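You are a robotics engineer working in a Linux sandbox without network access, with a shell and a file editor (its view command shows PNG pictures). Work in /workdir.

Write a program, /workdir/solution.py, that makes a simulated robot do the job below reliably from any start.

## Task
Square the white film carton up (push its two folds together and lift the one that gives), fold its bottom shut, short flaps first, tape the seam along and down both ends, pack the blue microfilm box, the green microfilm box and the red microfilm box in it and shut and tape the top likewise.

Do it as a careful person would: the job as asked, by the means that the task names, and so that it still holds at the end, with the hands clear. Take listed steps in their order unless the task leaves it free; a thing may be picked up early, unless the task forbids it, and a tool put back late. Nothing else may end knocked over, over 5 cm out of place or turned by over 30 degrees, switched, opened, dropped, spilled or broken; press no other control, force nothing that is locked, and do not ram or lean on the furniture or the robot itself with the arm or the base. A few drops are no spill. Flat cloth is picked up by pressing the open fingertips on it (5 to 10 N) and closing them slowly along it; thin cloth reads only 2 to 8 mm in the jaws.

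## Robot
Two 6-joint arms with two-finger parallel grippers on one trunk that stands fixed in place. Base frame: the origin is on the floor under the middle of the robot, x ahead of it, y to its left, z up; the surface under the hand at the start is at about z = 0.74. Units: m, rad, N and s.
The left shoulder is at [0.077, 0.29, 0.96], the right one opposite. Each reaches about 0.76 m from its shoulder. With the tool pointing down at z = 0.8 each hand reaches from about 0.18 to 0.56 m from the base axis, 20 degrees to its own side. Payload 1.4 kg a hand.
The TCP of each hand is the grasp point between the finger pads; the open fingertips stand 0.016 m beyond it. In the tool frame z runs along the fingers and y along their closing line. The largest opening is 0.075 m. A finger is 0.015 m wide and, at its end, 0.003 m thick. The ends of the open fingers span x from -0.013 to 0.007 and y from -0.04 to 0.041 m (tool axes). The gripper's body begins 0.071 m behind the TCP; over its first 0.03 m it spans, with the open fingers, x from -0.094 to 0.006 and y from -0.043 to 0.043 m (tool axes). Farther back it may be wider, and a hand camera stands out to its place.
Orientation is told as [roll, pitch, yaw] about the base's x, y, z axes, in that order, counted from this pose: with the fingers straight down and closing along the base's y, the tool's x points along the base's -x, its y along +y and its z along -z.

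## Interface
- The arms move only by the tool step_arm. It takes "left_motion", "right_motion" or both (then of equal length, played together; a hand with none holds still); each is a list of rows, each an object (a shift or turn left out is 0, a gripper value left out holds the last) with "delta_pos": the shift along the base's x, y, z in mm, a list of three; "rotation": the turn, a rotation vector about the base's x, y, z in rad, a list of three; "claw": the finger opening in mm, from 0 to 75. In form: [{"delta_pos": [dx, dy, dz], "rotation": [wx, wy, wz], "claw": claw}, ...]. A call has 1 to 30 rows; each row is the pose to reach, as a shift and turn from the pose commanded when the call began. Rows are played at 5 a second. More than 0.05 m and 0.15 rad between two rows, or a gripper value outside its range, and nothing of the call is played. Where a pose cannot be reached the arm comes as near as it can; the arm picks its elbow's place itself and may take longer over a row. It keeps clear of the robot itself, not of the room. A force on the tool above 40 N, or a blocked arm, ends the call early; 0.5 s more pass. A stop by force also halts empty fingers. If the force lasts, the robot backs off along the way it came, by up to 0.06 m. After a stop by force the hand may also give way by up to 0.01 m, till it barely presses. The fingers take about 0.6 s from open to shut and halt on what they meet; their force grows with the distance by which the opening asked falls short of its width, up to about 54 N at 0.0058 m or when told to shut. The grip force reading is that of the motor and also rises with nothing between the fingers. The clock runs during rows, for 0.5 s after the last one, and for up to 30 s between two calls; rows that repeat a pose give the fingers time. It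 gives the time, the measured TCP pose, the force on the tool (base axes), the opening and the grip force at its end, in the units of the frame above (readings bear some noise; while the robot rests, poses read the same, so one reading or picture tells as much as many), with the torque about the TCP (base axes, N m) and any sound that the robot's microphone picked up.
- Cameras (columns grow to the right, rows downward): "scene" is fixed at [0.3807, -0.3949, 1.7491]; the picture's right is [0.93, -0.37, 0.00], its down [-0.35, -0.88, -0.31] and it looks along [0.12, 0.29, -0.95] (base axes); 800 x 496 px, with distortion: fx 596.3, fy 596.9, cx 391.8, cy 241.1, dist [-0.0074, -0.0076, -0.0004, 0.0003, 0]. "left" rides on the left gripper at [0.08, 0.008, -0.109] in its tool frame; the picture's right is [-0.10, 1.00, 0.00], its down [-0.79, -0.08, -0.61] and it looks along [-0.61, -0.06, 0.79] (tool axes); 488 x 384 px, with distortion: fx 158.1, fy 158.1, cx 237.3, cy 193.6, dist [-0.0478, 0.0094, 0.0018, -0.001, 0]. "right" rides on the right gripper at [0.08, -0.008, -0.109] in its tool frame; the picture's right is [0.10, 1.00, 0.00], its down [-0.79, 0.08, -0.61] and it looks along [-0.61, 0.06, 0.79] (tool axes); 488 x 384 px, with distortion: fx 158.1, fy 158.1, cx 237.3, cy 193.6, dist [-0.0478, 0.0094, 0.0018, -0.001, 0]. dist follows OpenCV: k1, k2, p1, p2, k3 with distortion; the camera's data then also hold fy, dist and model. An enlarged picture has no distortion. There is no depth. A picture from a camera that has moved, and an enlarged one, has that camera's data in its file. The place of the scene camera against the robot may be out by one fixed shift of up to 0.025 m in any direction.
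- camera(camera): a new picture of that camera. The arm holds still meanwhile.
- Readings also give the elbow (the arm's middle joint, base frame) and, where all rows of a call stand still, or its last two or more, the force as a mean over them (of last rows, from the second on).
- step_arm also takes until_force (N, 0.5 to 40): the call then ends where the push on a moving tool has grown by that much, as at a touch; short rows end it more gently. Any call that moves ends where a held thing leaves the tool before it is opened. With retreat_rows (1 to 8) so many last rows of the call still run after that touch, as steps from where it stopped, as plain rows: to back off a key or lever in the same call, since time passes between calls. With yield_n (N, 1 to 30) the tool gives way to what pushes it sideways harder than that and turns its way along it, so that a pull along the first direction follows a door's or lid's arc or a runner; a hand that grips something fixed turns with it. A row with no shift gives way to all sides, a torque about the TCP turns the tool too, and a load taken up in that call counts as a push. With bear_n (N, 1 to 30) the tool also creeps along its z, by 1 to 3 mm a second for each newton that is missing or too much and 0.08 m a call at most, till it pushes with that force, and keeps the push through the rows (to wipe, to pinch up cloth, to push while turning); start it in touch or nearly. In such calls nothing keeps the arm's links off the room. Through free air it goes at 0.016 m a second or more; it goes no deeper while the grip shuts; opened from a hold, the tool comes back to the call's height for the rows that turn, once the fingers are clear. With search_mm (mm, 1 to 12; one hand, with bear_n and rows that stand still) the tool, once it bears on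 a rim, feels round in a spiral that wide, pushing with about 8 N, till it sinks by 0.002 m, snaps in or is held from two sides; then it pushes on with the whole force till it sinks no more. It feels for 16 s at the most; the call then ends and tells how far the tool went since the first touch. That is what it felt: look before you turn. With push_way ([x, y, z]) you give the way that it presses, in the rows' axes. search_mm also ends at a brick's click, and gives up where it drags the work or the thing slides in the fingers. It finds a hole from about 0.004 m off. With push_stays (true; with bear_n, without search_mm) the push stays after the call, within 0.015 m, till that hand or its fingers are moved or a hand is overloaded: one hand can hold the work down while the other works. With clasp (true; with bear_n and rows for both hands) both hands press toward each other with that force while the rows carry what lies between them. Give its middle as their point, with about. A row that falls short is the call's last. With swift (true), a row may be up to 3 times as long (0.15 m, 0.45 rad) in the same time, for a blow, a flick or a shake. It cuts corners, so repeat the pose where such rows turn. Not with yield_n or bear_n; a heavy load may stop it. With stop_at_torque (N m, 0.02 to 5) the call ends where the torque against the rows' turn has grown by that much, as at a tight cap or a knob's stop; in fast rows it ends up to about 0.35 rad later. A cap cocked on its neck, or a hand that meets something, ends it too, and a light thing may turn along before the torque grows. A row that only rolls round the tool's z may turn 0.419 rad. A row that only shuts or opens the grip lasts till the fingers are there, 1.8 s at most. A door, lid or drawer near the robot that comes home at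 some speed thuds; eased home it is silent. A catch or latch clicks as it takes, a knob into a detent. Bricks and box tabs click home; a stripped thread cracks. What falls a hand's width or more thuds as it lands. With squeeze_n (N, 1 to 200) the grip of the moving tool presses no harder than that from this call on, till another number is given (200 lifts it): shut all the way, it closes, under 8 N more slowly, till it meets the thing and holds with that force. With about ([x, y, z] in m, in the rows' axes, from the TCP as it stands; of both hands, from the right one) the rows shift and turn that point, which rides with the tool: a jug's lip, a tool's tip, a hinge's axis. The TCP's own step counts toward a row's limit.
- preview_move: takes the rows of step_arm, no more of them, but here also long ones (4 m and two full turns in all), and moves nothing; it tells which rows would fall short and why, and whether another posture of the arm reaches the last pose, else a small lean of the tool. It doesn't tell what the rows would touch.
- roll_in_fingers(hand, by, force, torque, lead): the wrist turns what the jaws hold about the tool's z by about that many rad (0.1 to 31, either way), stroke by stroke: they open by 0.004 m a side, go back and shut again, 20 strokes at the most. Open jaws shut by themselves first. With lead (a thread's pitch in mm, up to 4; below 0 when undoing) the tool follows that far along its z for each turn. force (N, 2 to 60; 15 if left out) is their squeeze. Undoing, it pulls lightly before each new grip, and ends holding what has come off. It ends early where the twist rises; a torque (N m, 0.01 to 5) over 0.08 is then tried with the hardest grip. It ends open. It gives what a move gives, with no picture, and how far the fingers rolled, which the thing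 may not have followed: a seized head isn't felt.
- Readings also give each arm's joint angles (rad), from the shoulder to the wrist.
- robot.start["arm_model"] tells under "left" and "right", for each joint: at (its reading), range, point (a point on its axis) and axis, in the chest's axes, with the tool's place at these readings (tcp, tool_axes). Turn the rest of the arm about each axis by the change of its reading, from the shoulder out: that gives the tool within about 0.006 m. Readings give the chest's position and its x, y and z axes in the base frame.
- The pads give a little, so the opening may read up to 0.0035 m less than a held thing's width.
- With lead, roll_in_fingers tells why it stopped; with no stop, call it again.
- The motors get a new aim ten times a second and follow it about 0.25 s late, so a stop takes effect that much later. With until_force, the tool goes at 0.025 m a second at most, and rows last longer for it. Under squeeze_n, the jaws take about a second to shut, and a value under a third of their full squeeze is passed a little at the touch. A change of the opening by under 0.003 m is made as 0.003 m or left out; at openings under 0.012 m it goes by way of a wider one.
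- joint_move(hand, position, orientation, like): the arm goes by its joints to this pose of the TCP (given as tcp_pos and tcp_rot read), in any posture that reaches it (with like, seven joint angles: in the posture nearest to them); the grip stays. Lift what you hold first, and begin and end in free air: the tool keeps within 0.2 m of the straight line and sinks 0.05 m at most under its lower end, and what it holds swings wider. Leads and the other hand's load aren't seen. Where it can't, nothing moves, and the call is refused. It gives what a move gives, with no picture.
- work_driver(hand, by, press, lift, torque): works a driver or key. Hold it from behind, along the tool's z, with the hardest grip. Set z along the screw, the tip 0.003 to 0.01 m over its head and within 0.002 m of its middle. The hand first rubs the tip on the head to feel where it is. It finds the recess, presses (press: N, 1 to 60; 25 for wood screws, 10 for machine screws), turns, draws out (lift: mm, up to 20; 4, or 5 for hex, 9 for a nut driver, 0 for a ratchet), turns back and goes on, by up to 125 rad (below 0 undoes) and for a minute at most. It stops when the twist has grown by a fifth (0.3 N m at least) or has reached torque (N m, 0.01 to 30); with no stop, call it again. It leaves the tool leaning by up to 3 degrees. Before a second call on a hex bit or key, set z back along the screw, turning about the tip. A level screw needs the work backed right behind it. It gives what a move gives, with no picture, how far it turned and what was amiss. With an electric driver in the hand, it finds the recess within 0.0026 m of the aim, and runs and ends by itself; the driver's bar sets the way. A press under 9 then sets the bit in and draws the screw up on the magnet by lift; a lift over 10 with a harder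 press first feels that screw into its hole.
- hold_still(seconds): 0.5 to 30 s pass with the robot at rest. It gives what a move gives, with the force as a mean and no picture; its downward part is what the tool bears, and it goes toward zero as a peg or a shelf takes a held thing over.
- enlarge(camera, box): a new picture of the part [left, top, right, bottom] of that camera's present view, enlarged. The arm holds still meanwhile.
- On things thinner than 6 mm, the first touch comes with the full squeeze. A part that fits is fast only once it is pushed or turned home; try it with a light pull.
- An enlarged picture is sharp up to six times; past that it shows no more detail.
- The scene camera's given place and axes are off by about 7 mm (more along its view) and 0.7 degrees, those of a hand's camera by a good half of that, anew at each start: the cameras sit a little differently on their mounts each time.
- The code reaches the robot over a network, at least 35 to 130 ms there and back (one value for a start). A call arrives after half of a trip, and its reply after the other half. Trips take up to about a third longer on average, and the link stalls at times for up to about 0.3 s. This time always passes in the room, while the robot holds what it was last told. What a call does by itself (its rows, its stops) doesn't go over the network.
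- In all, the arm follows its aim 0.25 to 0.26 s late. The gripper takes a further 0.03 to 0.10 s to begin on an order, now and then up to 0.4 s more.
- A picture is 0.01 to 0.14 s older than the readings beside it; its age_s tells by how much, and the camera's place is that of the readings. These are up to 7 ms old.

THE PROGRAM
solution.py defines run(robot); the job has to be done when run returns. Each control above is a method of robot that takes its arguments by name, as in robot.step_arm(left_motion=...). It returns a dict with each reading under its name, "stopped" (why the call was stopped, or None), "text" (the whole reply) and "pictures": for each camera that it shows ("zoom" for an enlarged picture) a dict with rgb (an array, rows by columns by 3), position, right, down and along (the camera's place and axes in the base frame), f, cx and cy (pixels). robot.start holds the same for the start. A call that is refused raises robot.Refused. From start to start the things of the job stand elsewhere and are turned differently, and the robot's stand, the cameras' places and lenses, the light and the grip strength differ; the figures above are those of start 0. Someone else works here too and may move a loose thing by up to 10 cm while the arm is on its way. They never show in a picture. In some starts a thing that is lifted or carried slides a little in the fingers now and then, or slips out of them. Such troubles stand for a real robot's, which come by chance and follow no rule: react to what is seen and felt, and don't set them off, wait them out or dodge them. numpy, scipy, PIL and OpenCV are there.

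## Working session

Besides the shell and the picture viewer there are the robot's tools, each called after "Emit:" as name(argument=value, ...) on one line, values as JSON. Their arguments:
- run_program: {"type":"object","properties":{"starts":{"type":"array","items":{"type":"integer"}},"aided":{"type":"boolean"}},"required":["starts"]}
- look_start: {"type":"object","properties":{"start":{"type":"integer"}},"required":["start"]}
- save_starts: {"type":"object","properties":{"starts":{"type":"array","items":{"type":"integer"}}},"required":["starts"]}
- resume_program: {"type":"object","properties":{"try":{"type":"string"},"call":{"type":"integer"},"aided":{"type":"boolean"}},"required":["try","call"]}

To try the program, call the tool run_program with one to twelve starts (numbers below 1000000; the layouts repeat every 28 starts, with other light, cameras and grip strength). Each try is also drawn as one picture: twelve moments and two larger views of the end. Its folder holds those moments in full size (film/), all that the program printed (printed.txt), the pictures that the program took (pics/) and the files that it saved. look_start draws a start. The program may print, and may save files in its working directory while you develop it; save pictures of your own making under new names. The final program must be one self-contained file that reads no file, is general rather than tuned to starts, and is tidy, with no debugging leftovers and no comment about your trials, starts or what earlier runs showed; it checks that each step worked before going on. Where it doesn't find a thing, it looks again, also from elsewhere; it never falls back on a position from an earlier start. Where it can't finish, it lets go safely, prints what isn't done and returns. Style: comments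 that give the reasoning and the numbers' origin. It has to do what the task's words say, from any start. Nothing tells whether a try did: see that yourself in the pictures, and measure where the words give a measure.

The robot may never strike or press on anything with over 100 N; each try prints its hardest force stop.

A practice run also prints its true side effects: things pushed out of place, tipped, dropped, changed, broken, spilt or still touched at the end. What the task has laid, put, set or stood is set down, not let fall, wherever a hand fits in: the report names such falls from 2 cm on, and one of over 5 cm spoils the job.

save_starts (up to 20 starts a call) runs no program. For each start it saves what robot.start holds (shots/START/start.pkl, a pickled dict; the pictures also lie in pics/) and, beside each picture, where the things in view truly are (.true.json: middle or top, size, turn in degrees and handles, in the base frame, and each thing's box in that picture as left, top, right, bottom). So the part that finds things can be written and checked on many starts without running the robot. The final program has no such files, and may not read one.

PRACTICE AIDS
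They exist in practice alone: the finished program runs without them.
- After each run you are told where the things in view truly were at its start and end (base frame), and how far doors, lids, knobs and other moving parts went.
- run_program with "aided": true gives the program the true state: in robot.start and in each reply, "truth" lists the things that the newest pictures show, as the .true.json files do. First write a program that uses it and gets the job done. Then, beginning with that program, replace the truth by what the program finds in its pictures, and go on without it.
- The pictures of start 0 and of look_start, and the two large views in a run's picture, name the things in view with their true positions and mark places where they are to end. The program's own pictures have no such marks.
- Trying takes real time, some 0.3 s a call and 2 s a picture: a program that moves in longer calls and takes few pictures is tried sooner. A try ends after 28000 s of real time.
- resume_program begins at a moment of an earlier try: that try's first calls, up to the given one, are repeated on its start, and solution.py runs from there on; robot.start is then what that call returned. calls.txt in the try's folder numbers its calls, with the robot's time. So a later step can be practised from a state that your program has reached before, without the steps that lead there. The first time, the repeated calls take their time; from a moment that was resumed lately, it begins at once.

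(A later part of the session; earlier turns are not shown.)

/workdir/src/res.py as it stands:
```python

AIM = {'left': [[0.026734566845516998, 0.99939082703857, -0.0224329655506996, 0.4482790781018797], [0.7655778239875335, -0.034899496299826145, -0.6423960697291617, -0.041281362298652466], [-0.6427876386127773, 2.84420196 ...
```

View /workdir/v/a.jpg

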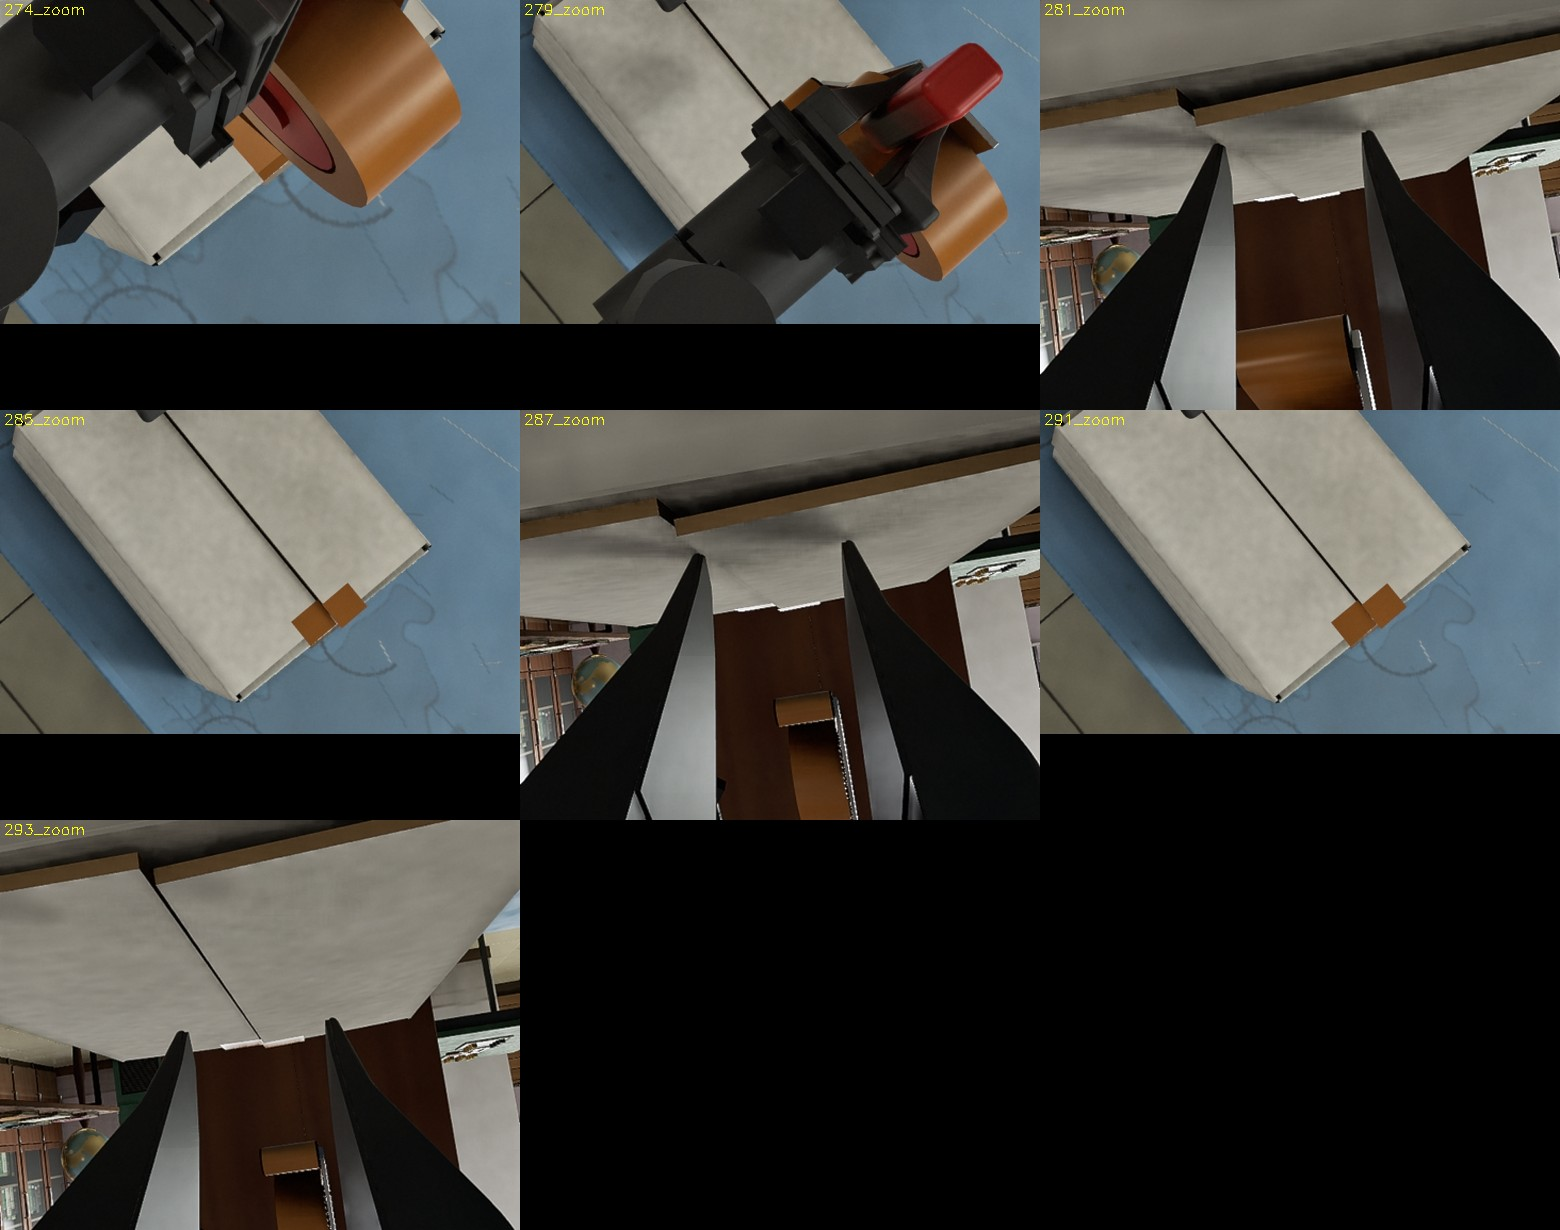

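```bash
cd /workdir; ls; cat mk.sh res.py lg.sh; wc -l p/*.py src/*.py
```

```text
__pycache__
dev.py
e1.py
e10.py
e11.py
e12.py
e13.py
e14.py
e15.py
e16.py
e17.py
e18.py
e19.py
e2.py
e20.py
e21.py
e22.py
e3.py
e4.py
e5.py
e6.py
e7.py
e8.py
e9.py
lg.sh
mk.sh
mks.py
p
pics
res.py
runs
sh.py
shots
solution.py
src
start0
t1.py
t2.py
t3.py
t4.py
v
cd /workdir; cat p/00_geo.py p/10_arm.py p/20_hands.py src/s.py src/res.py src/dv.py "$@" > solution.py; python3 -m py_compile solution.py
# usage: res.py run call  -> src/res.py with the aims at that call
import sys,glob,os
aim={}
if len(sys.argv)>1:
    d=glob.glob('/workdir/runs/%03d_*'%int(sys.argv[1]))[0]
    t=float([l for l in open(d+'/calls.txt') if l.split()[0]==sys.argv[2]][0].split()[1])
    s=open(d+'/solution.py').read()
    if '\nAIM = ' in s: aim=eval(s.split('\nAIM = ')[1].split('\n')[0])
    if os.path.exists(d+'/aims.txt'):
        for l in open(d+'/aims.txt'):
            tt,a=eval(l)
            if tt<=t+0.06: aim=a
open('/workdir/src/res.py','w').write('\nAIM = %r\n'%aim)
d=$(ls -dt /workdir/runs/* | head -1); cat $(find $d -name log.txt)
   94 p/00_geo.py
  148 p/10_arm.py
  125 p/20_hands.py
   81 src/bot.py
   21 src/cam.py
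   20 src/cl.py
   51 src/dv.py
   30 src/gun.py
   43 src/hit.py
   51 src/kin.py
    4 src/quiet.py
    2 src/res.py
    1 src/s.py
    1 src/s6.py
   10 src/t.py
  682 total
```

```bash
cd /workdir; cat p/00_geo.py p/10_arm.py p/20_hands.py
```

```text
import math
import cv2
import numpy as np
from scipy.spatial.transform import Rotation

EX, EY, EZ = np.eye(3)
DOWN = np.diag([-1.0, 1.0, -1.0])          # tool axes at roll = pitch = yaw = 0
HANDS = ("left", "right")
SIDE = {"left": 1.0, "right": -1.0}        # sign of y on each hand's own side
OTHER = {"left": "right", "right": "left"}
TIP = np.array([0.0, 0.0, 0.016])          # fingertips in the tool frame
rad = np.radians


class Failed(Exception):
    """A step that did not work."""


# ---------------------------------------------------------------- geometry

def unit(v):
    v = np.asarray(v, float)
    return v / np.linalg.norm(v)


def rot(axis, angle):
    return cv2.Rodrigues(unit(axis) * angle)[0]


def rotvec(R):
    return Rotation.from_matrix(R).as_rotvec()


def pose(p, R=np.eye(3)):
    T = np.eye(4)
    T[:3, :3], T[:3, 3] = R, p
    return T


def inv(T):
    return pose(-T[:3, :3].T @ T[:3, 3], T[:3, :3].T)


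def app(T, points):
    return np.asarray(points, float) @ T[:3, :3].T + T[:3, 3]


def axes(z, x):
    """The rotation whose z is as given and whose x is as near to the given one as can be."""
    z = unit(z)
    x = unit(np.asarray(x, float) - z * np.dot(x, z))
    return np.column_stack([x, np.cross(z, x), z])


def tip_pose(p, R, tip=TIP):
    """The tool pose that brings the tool's point `tip` to p."""
    return pose(np.asarray(p, float) - R @ np.asarray(tip, float), R)


def moved(T, shift):
    return pose(T[:3, 3] + shift, T[:3, :3])


def raised(T, height):
    return moved(T, EZ * height)


def backed(T, distance):
    return moved(T, -T[:3, 2] * distance)


def between(A, B, f):
    turn = rotvec(B[:3, :3] @ A[:3, :3].T)
    return pose(A[:3, 3] + f * (B[:3, 3] - A[:3, 3]), cv2.Rodrigues(turn * f)[0] @ A[:3, :3])


def apart(A, B):
    """Distance and angle between two poses."""
    cosine = (np.trace(A[:3, :3].T @ B[:3, :3]) - 1) / 2
    return np.linalg.norm(A[:3, 3] - B[:3, 3]), math.acos(min(1.0, max(-1.0, cosine)))


def wrap(angle, period=2 * np.pi):
    return (angle + period / 2) % period - period / 2


def flat_pose(x, y, yaw, z=0.0):
    return pose([x, y, z], rot(EZ, yaw))


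def yaw_of(T):
    return math.atan2(T[1, 0], T[0, 0])


# ---------------------------------------------------------------- the arms

JOINTS = [0, 1, 3, 4, 5, 6]                # of the seven readings the third is a fixed dummy


class Arm:
    """Kinematics from robot.start: a yaw joint, three parallel pitch joints, a wrist yaw and a roll."""

    def __init__(self, start, hand):
        model = start["arm_model"][hand]
        chest = pose(start["chest position"], np.array(start["chest axes"]).T)
        self.at = np.array(model["at"])[JOINTS]
        self.axis = np.array([unit(chest[:3, :3] @ model["axis"][i]) for i in JOINTS])
        self.point = app(chest, np.array(model["point"])[JOINTS])
        self.lo, self.hi = np.array(model["range"])[JOINTS].T
        tool = np.array(model["tool_axes"])
        self.tool = chest @ pose(model["tcp"], axes(tool[2], tool[0]))
        # The last two axes meet in the wrist point, which is fixed in the tool and lies in the arm's plane.
        self.point[4] += self.axis[4] * np.dot(self.point[5] - self.point[4], self.axis[4])
        self.wrist = app(inv(self.tool), self.point[4])
        self.heading = math.atan2(*(self.point[3] - self.point[0])[1::-1])
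        plane = (self.point - self.point[0]) @ rot(EZ, self.heading)
        self.shoulder = plane[1, [0, 2]]
        links = np.diff(plane[1:5, [0, 2]], axis=0)
        self.length, self.slope = np.hypot(*links.T), np.arctan2(links[:, 1], links[:, 0])
        self.sense = -np.sign(self.axis[1:4] @ rot(EZ, self.heading)[:, 1])

    def chain(self, q):
        """The tool's pose and the joints' places."""
        T, points = np.eye(4), []
        for axis, point, turn in zip(self.axis, self.point, q - self.at):
            points.append(T[:3, :3] @ point + T[:3, 3])
            R = cv2.Rodrigues(axis * turn)[0]
            T = T @ pose(point - R @ point, R)
        return T @ self.tool, np.array(points)

    def fk(self, q):
        return self.chain(q)[0]

    def ik(self, T, margin=0.02):
        """The joint angles for a tool pose, or None if any comes nearer to its stop than margin."""
        wrist = app(T, self.wrist) - self.point[0]
        heading = math.atan2(wrist[1], wrist[0])
        along = T[:3, 2] @ rot(EZ, heading)
        pitch = math.atan2(along[2], along[0])
        r = math.hypot(wrist[0], wrist[1]) - self.shoulder[0] - self.length[2] * math.cos(pitch)
        h = wrist[2] - self.shoulder[1] - self.length[2] * math.sin(pitch)
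        a, b = self.length[:2]
        cosine = (r * r + h * h - a * a - b * b) / (2 * a * b)
        if abs(cosine) > 0.985:            # a straight elbow has no stiffness along the arm to plan on
            return None
        bend = math.acos(cosine)
        upper = math.atan2(h, r) + math.atan2(b * math.sin(bend), a + b * cosine)
        change = wrap(np.array([upper, upper - bend, pitch]) - self.slope)
        q = self.at.copy()
        q[0] += wrap(heading - self.heading) * np.sign(self.axis[0, 2])
        q[1:4] += self.sense * wrap(np.diff(change, prepend=0.0))
        if np.any(q[:4] < self.lo[:4] + margin) or np.any(q[:4] > self.hi[:4] - margin):
            return None
        # What is left of the orientation is a turn about the fifth axis and then one about the sixth.
        rest = self.tool[:3, :3] @ self.fk(q)[:3, :3].T @ T[:3, :3] @ self.tool[:3, :3].T
        five, six = self.axis[4:]
        turn = math.atan2(np.dot(np.cross(six, rest @ six), five), np.dot(six, rest @ six))
        rest = rot(five, -turn) @ rest
        q[4] += turn
        q[5] = wrap(q[5] + math.atan2(np.dot(np.cross(five, rest @ five), six), np.dot(five, rest @ five)))
        return q if np.all(q > self.lo + margin) and np.all(q < self.hi - margin) else None

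    def balls(self, q, on_tool):
        """The arm and what rides on its tool, as rows of x, y, z, radius."""
        T, joint = self.chain(q)
        links = [np.c_[np.linspace(joint[i], joint[i + 1], n), np.full(n, radius)]
                 for i, n, radius in ((3, 3, 0.04), (2, 8, 0.04), (1, 7, 0.045))]
        return np.vstack([np.c_[app(T, on_tool[:, :3]), on_tool[:, 3]]] + links)


def gripper_balls(opening):
    """The gripper in its own frame, as the hand and scene cameras show it: wedge-shaped fingers, flat on
    the +x side and slanted on the other, then the rail, the motor, the wrist and the camera on its stalk."""
    balls = []
    for z in (0.016, 0.006, -0.005, -0.018, -0.032, -0.046, -0.06):
        slant = np.interp(-z, [-0.016, 0.03, 0.06], [-0.006, -0.045, -0.095])
        thick = np.interp(-z, [-0.016, 0.009, 0.065], [0.003, 0.007, 0.026])
        for x in np.linspace(slant, 0.007, int((0.007 - slant) / 0.022) + 2):
            balls += [(x, s * (opening / 2 + t), z, 0.0) for s in (-1, 1) for t in (0.0, thick)]
    balls += [(x, y, -0.081, 0.012) for x in np.linspace(-0.085, -0.005, 5) for y in np.linspace(-0.033, 0.033, 4)]
    balls += [(-0.044, 0, z, 0.032) for z in (-0.11, -0.135, -0.167)]
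    balls += [(x, 0, -0.122, 0.01) for x in (0.0, 0.02, 0.04, 0.06)] + [(0.087, 0, -0.12, 0.02)]
    return np.array(balls)


class Room:
    """Obstacles as boxes, each a pose and its half sizes."""

    def __init__(self, boxes):
        self.names = list(boxes)
        self.R = np.array([T[:3, :3] for T, _ in boxes.values()])
        self.middle = np.array([T[:3, 3] for T, _ in boxes.values()])
        self.half = np.array([half for _, half in boxes.values()], float)

    def gaps(self, balls):
        """How far each box is from the nearest ball."""
        d = np.abs((balls[None, :, :3] - self.middle[:, None]) @ self.R) - self.half[:, None]
        return (np.linalg.norm(np.maximum(d, 0), axis=2) + np.minimum(d.max(2), 0) - balls[:, 3]).min(1)


def ball_gap(a, b):
    return (np.linalg.norm(a[:, None, :3] - b[None, :, :3], axis=2) - a[:, 3:] - b[:, 3]).min()


def find_way(start, goal, free, lo, hi):
    """Joint angles leading from start to goal through free postures: straight if that is free, else by
    two trees grown toward each other (RRT-connect), and then with its corners cut."""
    def clear(a, b):
        n = int(np.abs(b - a).max() / 0.04) + 1
        order = sorted(range(1, n + 1), key=lambda i: -(i & -i))      # coarse to fine, to fail early
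        return all(free(a + (b - a) * i / n) for i in order)

    def grow(tree, target):
        i = int(np.argmin(np.linalg.norm(np.array([path[-1] for path in tree]) - target, axis=1)))
        step = target - tree[i][-1]
        q = tree[i][-1] + step * min(1.0, 0.35 / max(np.abs(step).max(), 1e-9))
        if not clear(tree[i][-1], q):
            return None
        tree.append(tree[i] + [q])
        return q

    if clear(start, goal):
        return [start, goal]
    dice = np.random.default_rng(0)
    trees = [[start]], [[goal]]
    for k in range(1500):
        one, other = trees[k % 2], trees[1 - k % 2]
        around = start + (goal - start) * dice.random()
        q = grow(one, np.clip(around + dice.normal(0, 0.4 + k / 600, 6), lo, hi))
        met = q
        while met is not None:
            met = grow(other, q)
            if met is not None and np.allclose(met, q):
                way = trees[0][-1] + trees[1][-1][-2::-1]
                for _ in range(40):
                    i, j = sorted(dice.integers(0, len(way), 2))
                    if j > i + 1 and clear(way[i], way[j]):
                        way = way[:i + 1] + way[j:]
                return way
    return None


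# ---------------------------------------------------------------- moving

class Hands:
    """Both arms: what they were last told, where they are, and moves along lines or round obstacles."""

    def __init__(self, robot):
        self.robot = robot
        self.reply = robot.start
        self.arm = {h: Arm(robot.start, h) for h in HANDS}
        self.aim = {h: self.at(h) for h in HANDS}
        self.load = {h: np.zeros((0, 4)) for h in HANDS}       # balls of what is carried, in the tool frame
        self.boxes = {}                                         # the obstacles

    def at(self, hand):
        turn = Rotation.from_euler("xyz", self.reply[hand + "_tcp_rot"]).as_matrix()
        return pose(self.reply[hand + "_tcp_pos"], turn @ DOWN)

    def joints(self, hand):
        return np.array(self.reply[hand + "_joint angles"])[JOINTS]

    def width(self, hand):
        return self.reply[hand + "_width"]

    def lag(self, hand):
        """How far the tool is from its aim: with these soft joints the best measure of a push."""
        return self.at(hand)[:3, 3] - self.aim[hand][:3, 3]

    def shape(self, hand, opening=None):
        return np.vstack([gripper_balls(self.width(hand) if opening is None else opening), self.load[hand]])

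    def wait(self, seconds):
        while seconds > 0:
            self.reply = self.robot.hold_still(seconds=min(30, max(0.5, seconds)))
            seconds -= 30

    def line(self, left=None, right=None, step=0.03, turn=0.1, claw=None, rest=0, **options):
        """Straight moves through one pose or a list of them for each hand, by step and turn a row, with
        `rest` still rows at the end. claw gives openings in m. False if the robot ended the move early."""
        claw = claw or {}
        ways = {h: [self.aim[h]] + (T if isinstance(T, list) else [T])
                for h, T in zip(HANDS, (left, right)) if T is not None}
        count = max([len(w) for w in ways.values()] + [2])
        ways.update({h: [self.aim[h]] * count for h in claw if h not in ways})
        rows = {h: [] for h in ways}
        for k in range(count - 1):
            n = max(1, math.ceil(max(max(np.divide(apart(w[k], w[k + 1]), (step, turn))) for w in ways.values())))
            for h, w in ways.items():
                rows[h] += [between(w[k], w[k + 1], (i + 1) / n) for i in range(n)]
        rows = {h: r + r[-1:] * rest for h, r in rows.items()}
        for first in range(0, len(next(iter(rows.values()))), 30):
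            motion = {}
            for h, r in rows.items():
                aim = self.aim[h]
                motion[h + "_motion"] = [
                    {"delta_pos": (1e3 * (T[:3, 3] - aim[:3, 3])).tolist(),
                     "rotation": rotvec(T[:3, :3] @ aim[:3, :3].T).tolist(),
                     **({"claw": 1e3 * claw[h]} if h in claw else {})} for T in r[first:first + 30]]
            self.reply = self.robot.step_arm(**motion, **options)
            if self.reply["stopped"] or "out of reach" in self.reply["text"]:
                for h in rows:             # after a stop the robot counts on from where the tool is
                    self.aim[h] = self.at(h)
                return False
            for h, r in rows.items():
                self.aim[h] = r[first:first + 30][-1]
        return True

    def go(self, *poses, **options):
        if not self.line(*poses, **options):
            raise Failed("a move was cut short: " + (self.reply["stopped"] or "out of reach"))

    def move(self, hand, poses, claw=None, **options):
        self.go(**{hand: poses}, claw=None if claw is None else {hand: claw}, **options)

    def jaws(self, hand, opening, **options):
        self.go(claw={hand: opening}, rest=2, **options)

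    def room(self, ignore=()):
        return Room({name: box for name, box in self.boxes.items() if not name.startswith(tuple(ignore))})

    def clearance(self, hand, poses, opening=None, ignore=(), margin=0.05):
        """The least gap to the obstacles over these poses; -1 if one of them is out of reach."""
        room, shape, least = self.room(ignore), self.shape(hand, opening), 1.0
        joints = [self.arm[hand].ik(T, margin) for T in poses]
        if any(q is None for q in joints):
            return -1.0
        for q in joints:
            least = min(least, room.gaps(self.arm[hand].balls(q, shape)).min())
        return least

    def travel(self, hand, goal, claw=None, ignore=(), margin=0.03, upright=None, step=0.04):
        """Bring one hand to a pose, round the obstacles and the other arm."""
        arm, other = self.arm[hand], OTHER[hand]
        start, end = arm.ik(self.aim[hand], 0.0), arm.ik(goal, 0.0)
        if end is None:
            raise Failed("a pose is out of the %s arm's reach" % hand)
        start = self.joints(hand) if start is None else start
        room = self.room(ignore)
        shape = np.vstack([self.shape(hand), gripper_balls(claw)]) if claw is not None else self.shape(hand)
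        fellow = self.arm[other].balls(self.joints(other), gripper_balls(self.width(other)))[::2]

        def gaps(q):
            balls = arm.balls(q, shape)
            return np.append(room.gaps(balls), ball_gap(balls[::2], fellow) - ARM_GAP)

        # What is nearer than the margin at either end may be passed as near as that, but only near that end.
        ends = [(q, np.minimum(gaps(q), margin) - 0.003) for q in (start, end)]

        def free(q):
            need = np.min([least + 0.06 * np.abs(q - there).max() for there, least in ends], axis=0)
            return (np.all(gaps(q) > np.minimum(need, margin - 0.003))
                    and (upright is None or upright(arm.fk(q))))

        way = find_way(start, end, free, np.maximum(arm.lo + 0.05, [-1.6, -1, 0.3, -2, 0, -3]), arm.hi - 0.05)
        if way is None:
            raise Failed("no free way for the %s arm" % hand)
        poses = []
        for a, b in zip(way, way[1:]):
            n = int(max(np.abs(b - a).max() / 0.09, apart(arm.fk(a), arm.fk(b))[0] / (0.8 * step))) + 1
            poses += [arm.fk(a + (b - a) * (i + 1) / n) for i in range(n)] + [arm.fk(b)]
        self.move(hand, poses[:-1], claw, step=step + 0.008, turn=0.145)


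ARM_GAP = 0.03
```

```bash
cd /workdir; cat src/dv.py src/cam.py src/gun.py src/cl.py e20.py e21.py; cat sh.py dev.py
```

```text
np.set_printoptions(precision=3, suppress=True, linewidth=220)
import builtins
_log = open('log.txt', 'w')
def print(*a): builtins.print(*a, file=_log, flush=True)
def carton_boxes(C, flaps={}):
    """C: frame at the middle of the tube; x = u (length), y = v (to the top), z = front -> back."""
    B = {}
    for n, out, half, hh, along in (('f', -EZ, 0.085, 0.058, 0.12), ('b', EZ, 0.085, 0.058, 0.12), ('l', -EX, 0.12, 0.0545, 0.085), ('r', EX, 0.12, 0.0545, 0.085)):
        side = np.cross(EY, out)
        B['c'+n] = (C @ pose(out * (half + 0.00175), np.column_stack([side, EY, out])), np.array([along, hh, 0.00175]))
        for e, sg in (('B', -1), ('T', 1)):
            a = np.radians(flaps.get(n + e, 0)); d = sg * EY * np.cos(a) - out * np.sin(a); nn = out * np.cos(a) + sg * EY * np.sin(a)
            B['c'+n + e] = (C @ pose(out * half + sg * EY * hh + d * 0.0425 + nn * 0.00175, np.column_stack([np.cross(d, nn), d, nn])), np.array([along, 0.0425, 0.00175]))
    return B
class Dev(Hands):
    def __init__(s, robot):
        if 'arm_model' not in robot.start: robot.start.update(START)
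        super().__init__(robot); s.truth = {}
        if robot.start['time_s'] > 0 and AIM: s.aim = {h: np.array(T) for h, T in AIM.items()}
        s.boxes = {'table': (pose([0.7, 0, 0.69]), [0.53, 1, 0.05]), 'chest': (pose([0.0, 0, 0.7]), [0.11, 0.2, 0.2])}
    def look(s, cam='scene'):
        r = s.robot.camera(camera=cam)
        for t in r.get('truth', []): s.truth[t['name'].replace('white film ', '')] = t
        s.seen = [t['name'].replace('white film ', '') for t in r.get('truth', [])]
    def F(b, tag, cams=('scene', 'left', 'right')):
        seen = set()
        for c in cams: b.look(c); seen |= set(b.seen)
        o = tag
        for n in sorted(seen):
            t = b.truth[n]
            if 'now' in t and abs(t['now']) > 2.5 and n not in ('carton back wall', 'carton right wall'): o += ' %s=%.1f' % (n.split()[1][:2] + n.split()[2][0], t['now'])
            elif 'gun' in n: o += ' gun %s y%.0f t%.0f' % (t['centre'], t['yaw'], t['tilt'])
            elif not any(k in n for k in ('carton', 'box', 'leaflet')): o += ' NEW %s' % t
        t = b.truth.get('carton')
        if t: o += ' C %s y%.0f t%.0f' % (t['centre'], t['yaw'], t['tilt'])
        print(o, 't=%.1f' % b.reply['time_s'], *[(b.lag(h) * 1e3).round() for h in HANDS], *[l for l in b.reply['text'].split('\n') if 'sound' in l or 'heard' in l])
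    def line(s, *a, **k):
        ok = super().line(*a, **k)
        open('aims.txt', 'a').write(repr((s.reply['time_s'], {h: T.tolist() for h, T in s.aim.items()})) + '\n')
        if not ok: print('STOP', s.reply['stopped'], [l[-110:] for l in s.reply['text'].split('\n') if 'reach' in l])
        return ok
    def tube(s):
        T = s.truth; f = np.array(T['carton']['centre']); k = np.array(T['carton back wall']['centre']); y = rad(T['carton']['yaw'])
        u = np.array([np.cos(y), np.sin(y), 0]); return pose((f + k) / 2, axes(k - f - u * ((k - f) @ u), u))
    def world(s):
        T = s.truth
        fl = {n.split()[1][0] + n.split()[2][0].upper(): t['now'] for n, t in T.items() if 'flap' in n}
        s.boxes.update(carton_boxes(s.tube(), fl))
        for n, t in T.items():
            if 'box' in n: s.boxes[n] = (flat_pose(*t['centre'][:2], rad(t['yaw']), 0.789), [0.049, 0.02, 0.049])
            if 'gun' in n: s.boxes['gun'] = (flat_pose(*t['centre'][:2], rad(t['yaw']), 0.769), [0.154, 0.063, 0.029])
class Cam:
    def __init__(s, p):
        s.rgb = p['rgb']; s.pos = np.array(p['position'], float)
        U, _, V = np.linalg.svd(np.array([p['right'], p['down'], p['along']], float).T)
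        s.R = U @ V
        s.K = np.array([[p['f'], 0, p['cx']], [0, p.get('fy', p['f']), p['cy']], [0, 0, 1.0]])
        s.dist = np.array(p.get('dist', np.zeros(5)), float)
    def px(s, P):
        c = (np.asarray(P, float) - s.pos) @ s.R
        x, y = c[..., 0] / c[..., 2], c[..., 1] / c[..., 2]
        k1, k2, p1, p2, _ = s.dist; r = x * x + y * y; g = 1 + k1 * r + k2 * r * r
        return np.stack([s.K[0, 0] * (x * g + 2 * p1 * x * y + p2 * (r + 2 * x * x)) + s.K[0, 2],
                         s.K[1, 1] * (y * g + p1 * (r + 2 * y * y) + 2 * p2 * x * y) + s.K[1, 2]], -1)
    def ray(s, uv):
        uv = np.asarray(uv, float)
        n = cv2.undistortPointsIter(uv.reshape(-1, 1, 2), s.K, s.dist, None, None, (3, 20, 1e-6)).reshape(-1, 2)
        d = np.c_[n, np.ones(len(n))] @ s.R.T
        return (d / np.linalg.norm(d, axis=1, keepdims=True)).reshape(uv.shape[:-1] + (3,))
    def on_z(s, uv, z):
        d = s.ray(uv)
        return s.pos + d * ((z - s.pos[2]) / d[..., 2:3])
ROLLER=np.array([0.141,-0.05,0.0])
def gun_grasp(flip,xg,al=90,deep=0.008):
    al=rad(al); z=EX*np.cos(al)-EZ*np.sin(al); x=flip*(EX*np.sin(al)+EZ*np.cos(al))
    return pose(np.array([xg,-0.017,0])+z*deep,axes(z,x))
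def gun_at(p,t,phi):
    """gun pose with roller centre at p, travel t, lean phi (deg)"""
    phi=rad(phi); return tip_pose(p,axes(np.cross(EZ,t),-EZ*np.cos(phi)-t*np.sin(phi)),ROLLER)
GUN=np.array([(x,-0.017,0,0.016) for x in np.linspace(-0.14,-0.03,6)]+[(0.034+0.03*np.cos(a),0.0075+0.03*np.sin(a),0,0.029) for a in np.arange(8)*np.pi/4]+[(x,y,z,0.0125) for x,y in ((0.141,-0.05),(0.137,-0.03),(0.11,-0.028)) for z in (-0.016,0.016)])
def carried(B,G): return np.c_[app(inv(G),B[:,:3]),B[:,3]]
def ft(b,h): print('   F',np.array(b.reply[h+'_ft_force']),np.array(b.reply[h+'_ft_torque']),'w',b.width(h),'rot lag',np.degrees(rotvec(b.at(h)[:3,:3]@b.aim[h][:3,:3].T)).round(1))
CAM=np.array([0.08,0.0,-0.109]); CAMZ=unit([-0.61,0,0.79])
def zoom_at(b,cam,P,half=60):
    r=b.robot.camera(camera=cam); c=Cam(r['pictures'][cam]); u,v=c.px(P); H,W=c.rgb.shape[:2]
    u=np.clip(u,half,W-half); v=np.clip(v,half*0.75,H-half*0.75)
    return b.robot.enlarge(camera=cam,box=[int(u-half),int(v-half*0.75),int(u+half),int(v+half*0.75)])
def jac(arm,q):
    T,P=arm.chain(q); J=[]
    for i in range(6):
        d=q.copy(); d[i]+=1e-5; U=arm.fk(d); J.append(np.r_[U[:3,3]-T[:3,3],rotvec(U[:3,:3]@T[:3,:3].T)]/1e-5)
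    return np.array(J).T
def jl(b,h):
    a=b.arm[h]; q=a.ik(b.at(h),-1); q0=a.ik(b.aim[h],-1)
    tau=jac(a,q).T@np.r_[b.reply[h+'_ft_force'],b.reply[h+'_ft_torque']]
    print('   JL',h,'dq',np.degrees(q-q0).round(2),'tau',tau.round(2),'F',b.reply[h+'_ft_force'])
KJ=np.array([300,350,350,17,13.5,11.5])
def loaded(arm,T,loads):
    """loads: (point in tool frame, force on the tool in base axes)"""
    q=arm.ik(T,-1); w=np.zeros(6)
    for p,f in loads: w+=np.r_[f,np.cross(T[:3,:3]@p,f)]
    return arm.fk(q-jac(arm,q).T@w/KJ)
def work_frame(b):
    """top middle of the standing carton: x across away from robot, y along the seam to the left"""
    b.look(); C=b.tube(); y=-C[:3,0] if C[1,0]<0 else C[:3,0]; y=unit([y[0],y[1],0])
    return pose(C[:3,3]+EZ*0.058,np.column_stack([np.cross(y,EZ),y,EZ]))
def presser(h,x=-0.052,y=0.066,e=49.5,s=-1,gam=-8):
    e=rad(e); g=rad(gam); return tip_pose([x,-s*y,h],axes([np.sin(g)*np.cos(e),-s*np.cos(g)*np.cos(e),-np.sin(e)],[0,0,1]),(-0.006,0,0.016))
def far_grip(th,back=0,tilt=55,r=0.06,y=0.095,flip=1,s=1):
    th=rad(th); g=rad(tilt); d=EZ*np.cos(th)-EX*np.sin(th); n=EX*np.cos(th)+EZ*np.sin(th)
    return backed(pose(EX*0.085+n*0.00175+d*r+EY*y*s,axes(-d*np.cos(g)-s*EY*np.sin(g),flip*d)),back)
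def near_push(th,y=0.0,lean=30,r=0.07,w=0.07,dz=0,s=-1):
    th=rad(th); g=rad(lean); d=EZ*np.cos(th)+EX*np.sin(th); n=-EX*np.cos(th)+EZ*np.sin(th)
    R=axes([0,-s*np.sin(g),-np.cos(g)],[0,s,0])
    return tip_pose(-EX*0.085+n*0.0035+d*r+EY*y+EX*w/2+EZ*dz,R)
def flap_grip(side,th,back=0,tilt=55,r=0.05,y=0.1,flip=-1,s=1):
    """side +1 far, -1 near; s = end from which the hand comes"""
    th=rad(th); g=rad(tilt); d=EZ*np.cos(th)-side*EX*np.sin(th); n=side*EX*np.cos(th)+EZ*np.sin(th)
    z=-d*np.cos(g)-s*EY*np.sin(g)
    return backed(pose(side*EX*0.085+n*0.00175+d*r+EY*y*s,axes(z,flip*(d*np.sin(g)-s*EY*np.cos(g)))),back)
def holder(h,y=0.09,lean=45,x=0.0,s=1,sg=1,pitch=0):
    g=rad(lean); return tip_pose([x,y,h],rot(EY,-rad(pitch))@axes([0,-s*np.sin(g),-np.cos(g)],[0,sg*s,0]))
def run(robot):
    b=Dev(robot); b.F('start'); b.world(); W=work_frame(b); jl(b,'right')
    LH=lambda h,y=0.085,x=0: W@holder(h,y=y,lean=40,x=x)
    b.travel('left',LH(0.025),0.035,margin=0.015); jl(b,'left')
    for h,y in ((0,0.085),(-0.01,0.09),(-0.024,0.098)): b.move('left',LH(h,y),step=0.006,rest=2); b.F('L %.3f'%h); jl(b,'left')
    b.move('right',[raised(b.at('right'),0.0),raised(b.at('right'),0.03)],step=0.01); b.F('swapped'); b.world(); jl(b,'left'); zoom_at(b,'left',app(b.at('left'),TIP),90)
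    h='right'
    def gun_pose(): t=b.truth['red tape gun']; return flat_pose(*t['centre'][:2],rad(t['yaw']),0.769)
    T=flat_pose(0.475,-0.505,rad(15),0.769); G=gun_grasp(-1,-0.085)
    b.travel(h,raised(T@G,0.07),0.06); b.move(h,T@G,step=0.01); b.jaws(h,0)
    b.move(h,raised(T@G,0.04),step=0.01,rest=2); jl(b,h)
    T2=flat_pose(0.42,-0.6,rad(50),0.769)
    b.move(h,raised(T2@G,0.04)); b.move(h,T2@G,step=0.008); b.jaws(h,0.06); b.move(h,raised(T2@G,0.09)); b.F('put'); b.world()
    T=gun_pose(); G=gun_grasp(1,-0.05)
    b.travel(h,raised(T@G,0.07),0.06); b.move(h,T@G,step=0.01); b.jaws(h,0)
    b.move(h,raised(T@G,0.1),step=0.015,rest=3); jl(b,h)
    del b.boxes['gun']; b.load[h]=carried(GUN,G); W=work_frame(b); print(W)
    b.travel(h,W@gun_at(np.array([0,-0.18,-0.03]),EY,-15)@G); b.F('upright'); ft(b,h); jl(b,h)
def run(robot):
    b=Dev(robot); h='right'; G=gun_grasp(1,-0.05); W=work_frame(b); Gi=inv(G)
    def aim(y,z,phi,f=(0,0)):
        return loaded(b.arm[h],W@gun_at(np.array([0,y,z]),EY,phi)@G,[(app(Gi,[0.02,0,0]),-4.3*EZ),(app(Gi,ROLLER),W[:3,:3]@np.array([0,f[0],f[1]]))])
    def st(tag,z=True):
        b.F(tag,('scene',)); p=app(inv(W)@b.at(h)@Gi,ROLLER); print('   roller',p); jl(b,h)
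        if z: zoom_at(b,'scene',app(W,[0,-0.11,-0.01]),60)
    def go(*a,step=0.005): b.line(right=aim(*a),step=step,turn=0.04,rest=2)
    go(-0.16,-0.05,-25); st('near')
    go(-0.136,-0.05,-25,(-4,0)); st('press'); b.wait(1)
    go(-0.136,-0.025,-25,(-4,0)); st('up')
    go(-0.136,0.003,-20,(-4,0)); st('up')
    go(-0.133,0.012,-10,(-3,3)); go(-0.122,0.016,5,(0,4)); st('corner')
    go(-0.08,0.016,15,(0,5)); st('along')
    go(-0.04,0.016,15,(0,5)); st('along')
    go(-0.04,0.04,15); st('lift')
# usage: sh.py [-r run] [-c cols] [-w width] [-b l,t,r,b] items...   item: call number, or glob word such as scene
import os
if os.path.exists('/workdir/v/a.jpg'): os.remove('/workdir/v/a.jpg')
exec(open('/workdir/dev.py').read())
import argparse
p=argparse.ArgumentParser(); p.add_argument('-r'); p.add_argument('-c',type=int,default=2); p.add_argument('-w',type=int,default=600); p.add_argument('-b'); p.add_argument('-n',type=int); p.add_argument('items',nargs='*')
a=p.parse_args()
d=glob.glob('/workdir/runs/%03d_*'%int(a.r))[0] if a.r else last()
F=[]
key=lambda f:int(os.path.basename(f).split('_')[0])
for i in a.items:
    if i.isdigit(): F+=glob.glob(d+'/pics/%03d_*.png'%int(i))
    elif i=='film': F+=sorted(glob.glob(d+'/film/*.png'))
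    else: F+=[f for f in sorted(glob.glob(d+'/pics/*%s*.png'%i),key=key) if key(f)]
if a.n: F=F[-a.n:]
ims=[]
for f in F:
    im=np.array(Image.open(f).convert('RGB'))
    if a.b and ('scene' in f or 'film' in f):
        l,t,r,b=map(int,a.b.split(',')); im=im[t:b,l:r]
    ims.append(im)
mont(ims,'a.jpg',a.c,a.w,[os.path.basename(f)[:-4] for f in F]); print(d,len(F))
import json,pickle,glob,os,sys,time,itertools
from PIL import Image
for f in ['p/00_geo','p/10_arm','src/cam']: exec(open(f'/workdir/{f}.py').read())
np.set_printoptions(precision=3, suppress=True, linewidth=220)
def loadpic(path):
    path=path.replace('.png','')
    p=json.load(open(path+'.json')); p['rgb']=np.array(Image.open(path+'.png').convert('RGB')); return p
def start(s): return pickle.load(open(f'/workdir/shots/{s}/start.pkl','rb'))
def last(n=0): return sorted(glob.glob('/workdir/runs/*'),key=os.path.getmtime)[-1-n]
def mont(ims,out,cols=3,w=None,labels=None):
    ims=[np.array(Image.open(i).convert('RGB')) if isinstance(i,str) else i for i in ims]
    w=w or ims[0].shape[1]
    ims=[cv2.resize(i,(w,int(i.shape[0]*w/i.shape[1])),interpolation=cv2.INTER_AREA if w<i.shape[1] else cv2.INTER_CUBIC) for i in ims]
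    h=max(i.shape[0] for i in ims); R=(len(ims)+cols-1)//cols
    W=np.zeros((R*h,cols*w,3),np.uint8)
    for k,i in enumerate(ims):
        if i.ndim==2: i=np.dstack([i]*3)
        i=i.copy()
        if labels: cv2.putText(i,str(labels[k]),(3,14),0,0.5,(255,255,0),1)
        W[k//cols*h:k//cols*h+i.shape[0],k%cols*w:k%cols*w+w]=i
    Image.fromarray(W).save('/workdir/v/'+out,quality=90)
S6=start(6); A={h:Arm(S6,h) for h in HANDS}
_s=open('/workdir/src/dv.py').read(); exec(_s[_s.index('def carton_boxes'):_s.index('class Dev')])
```

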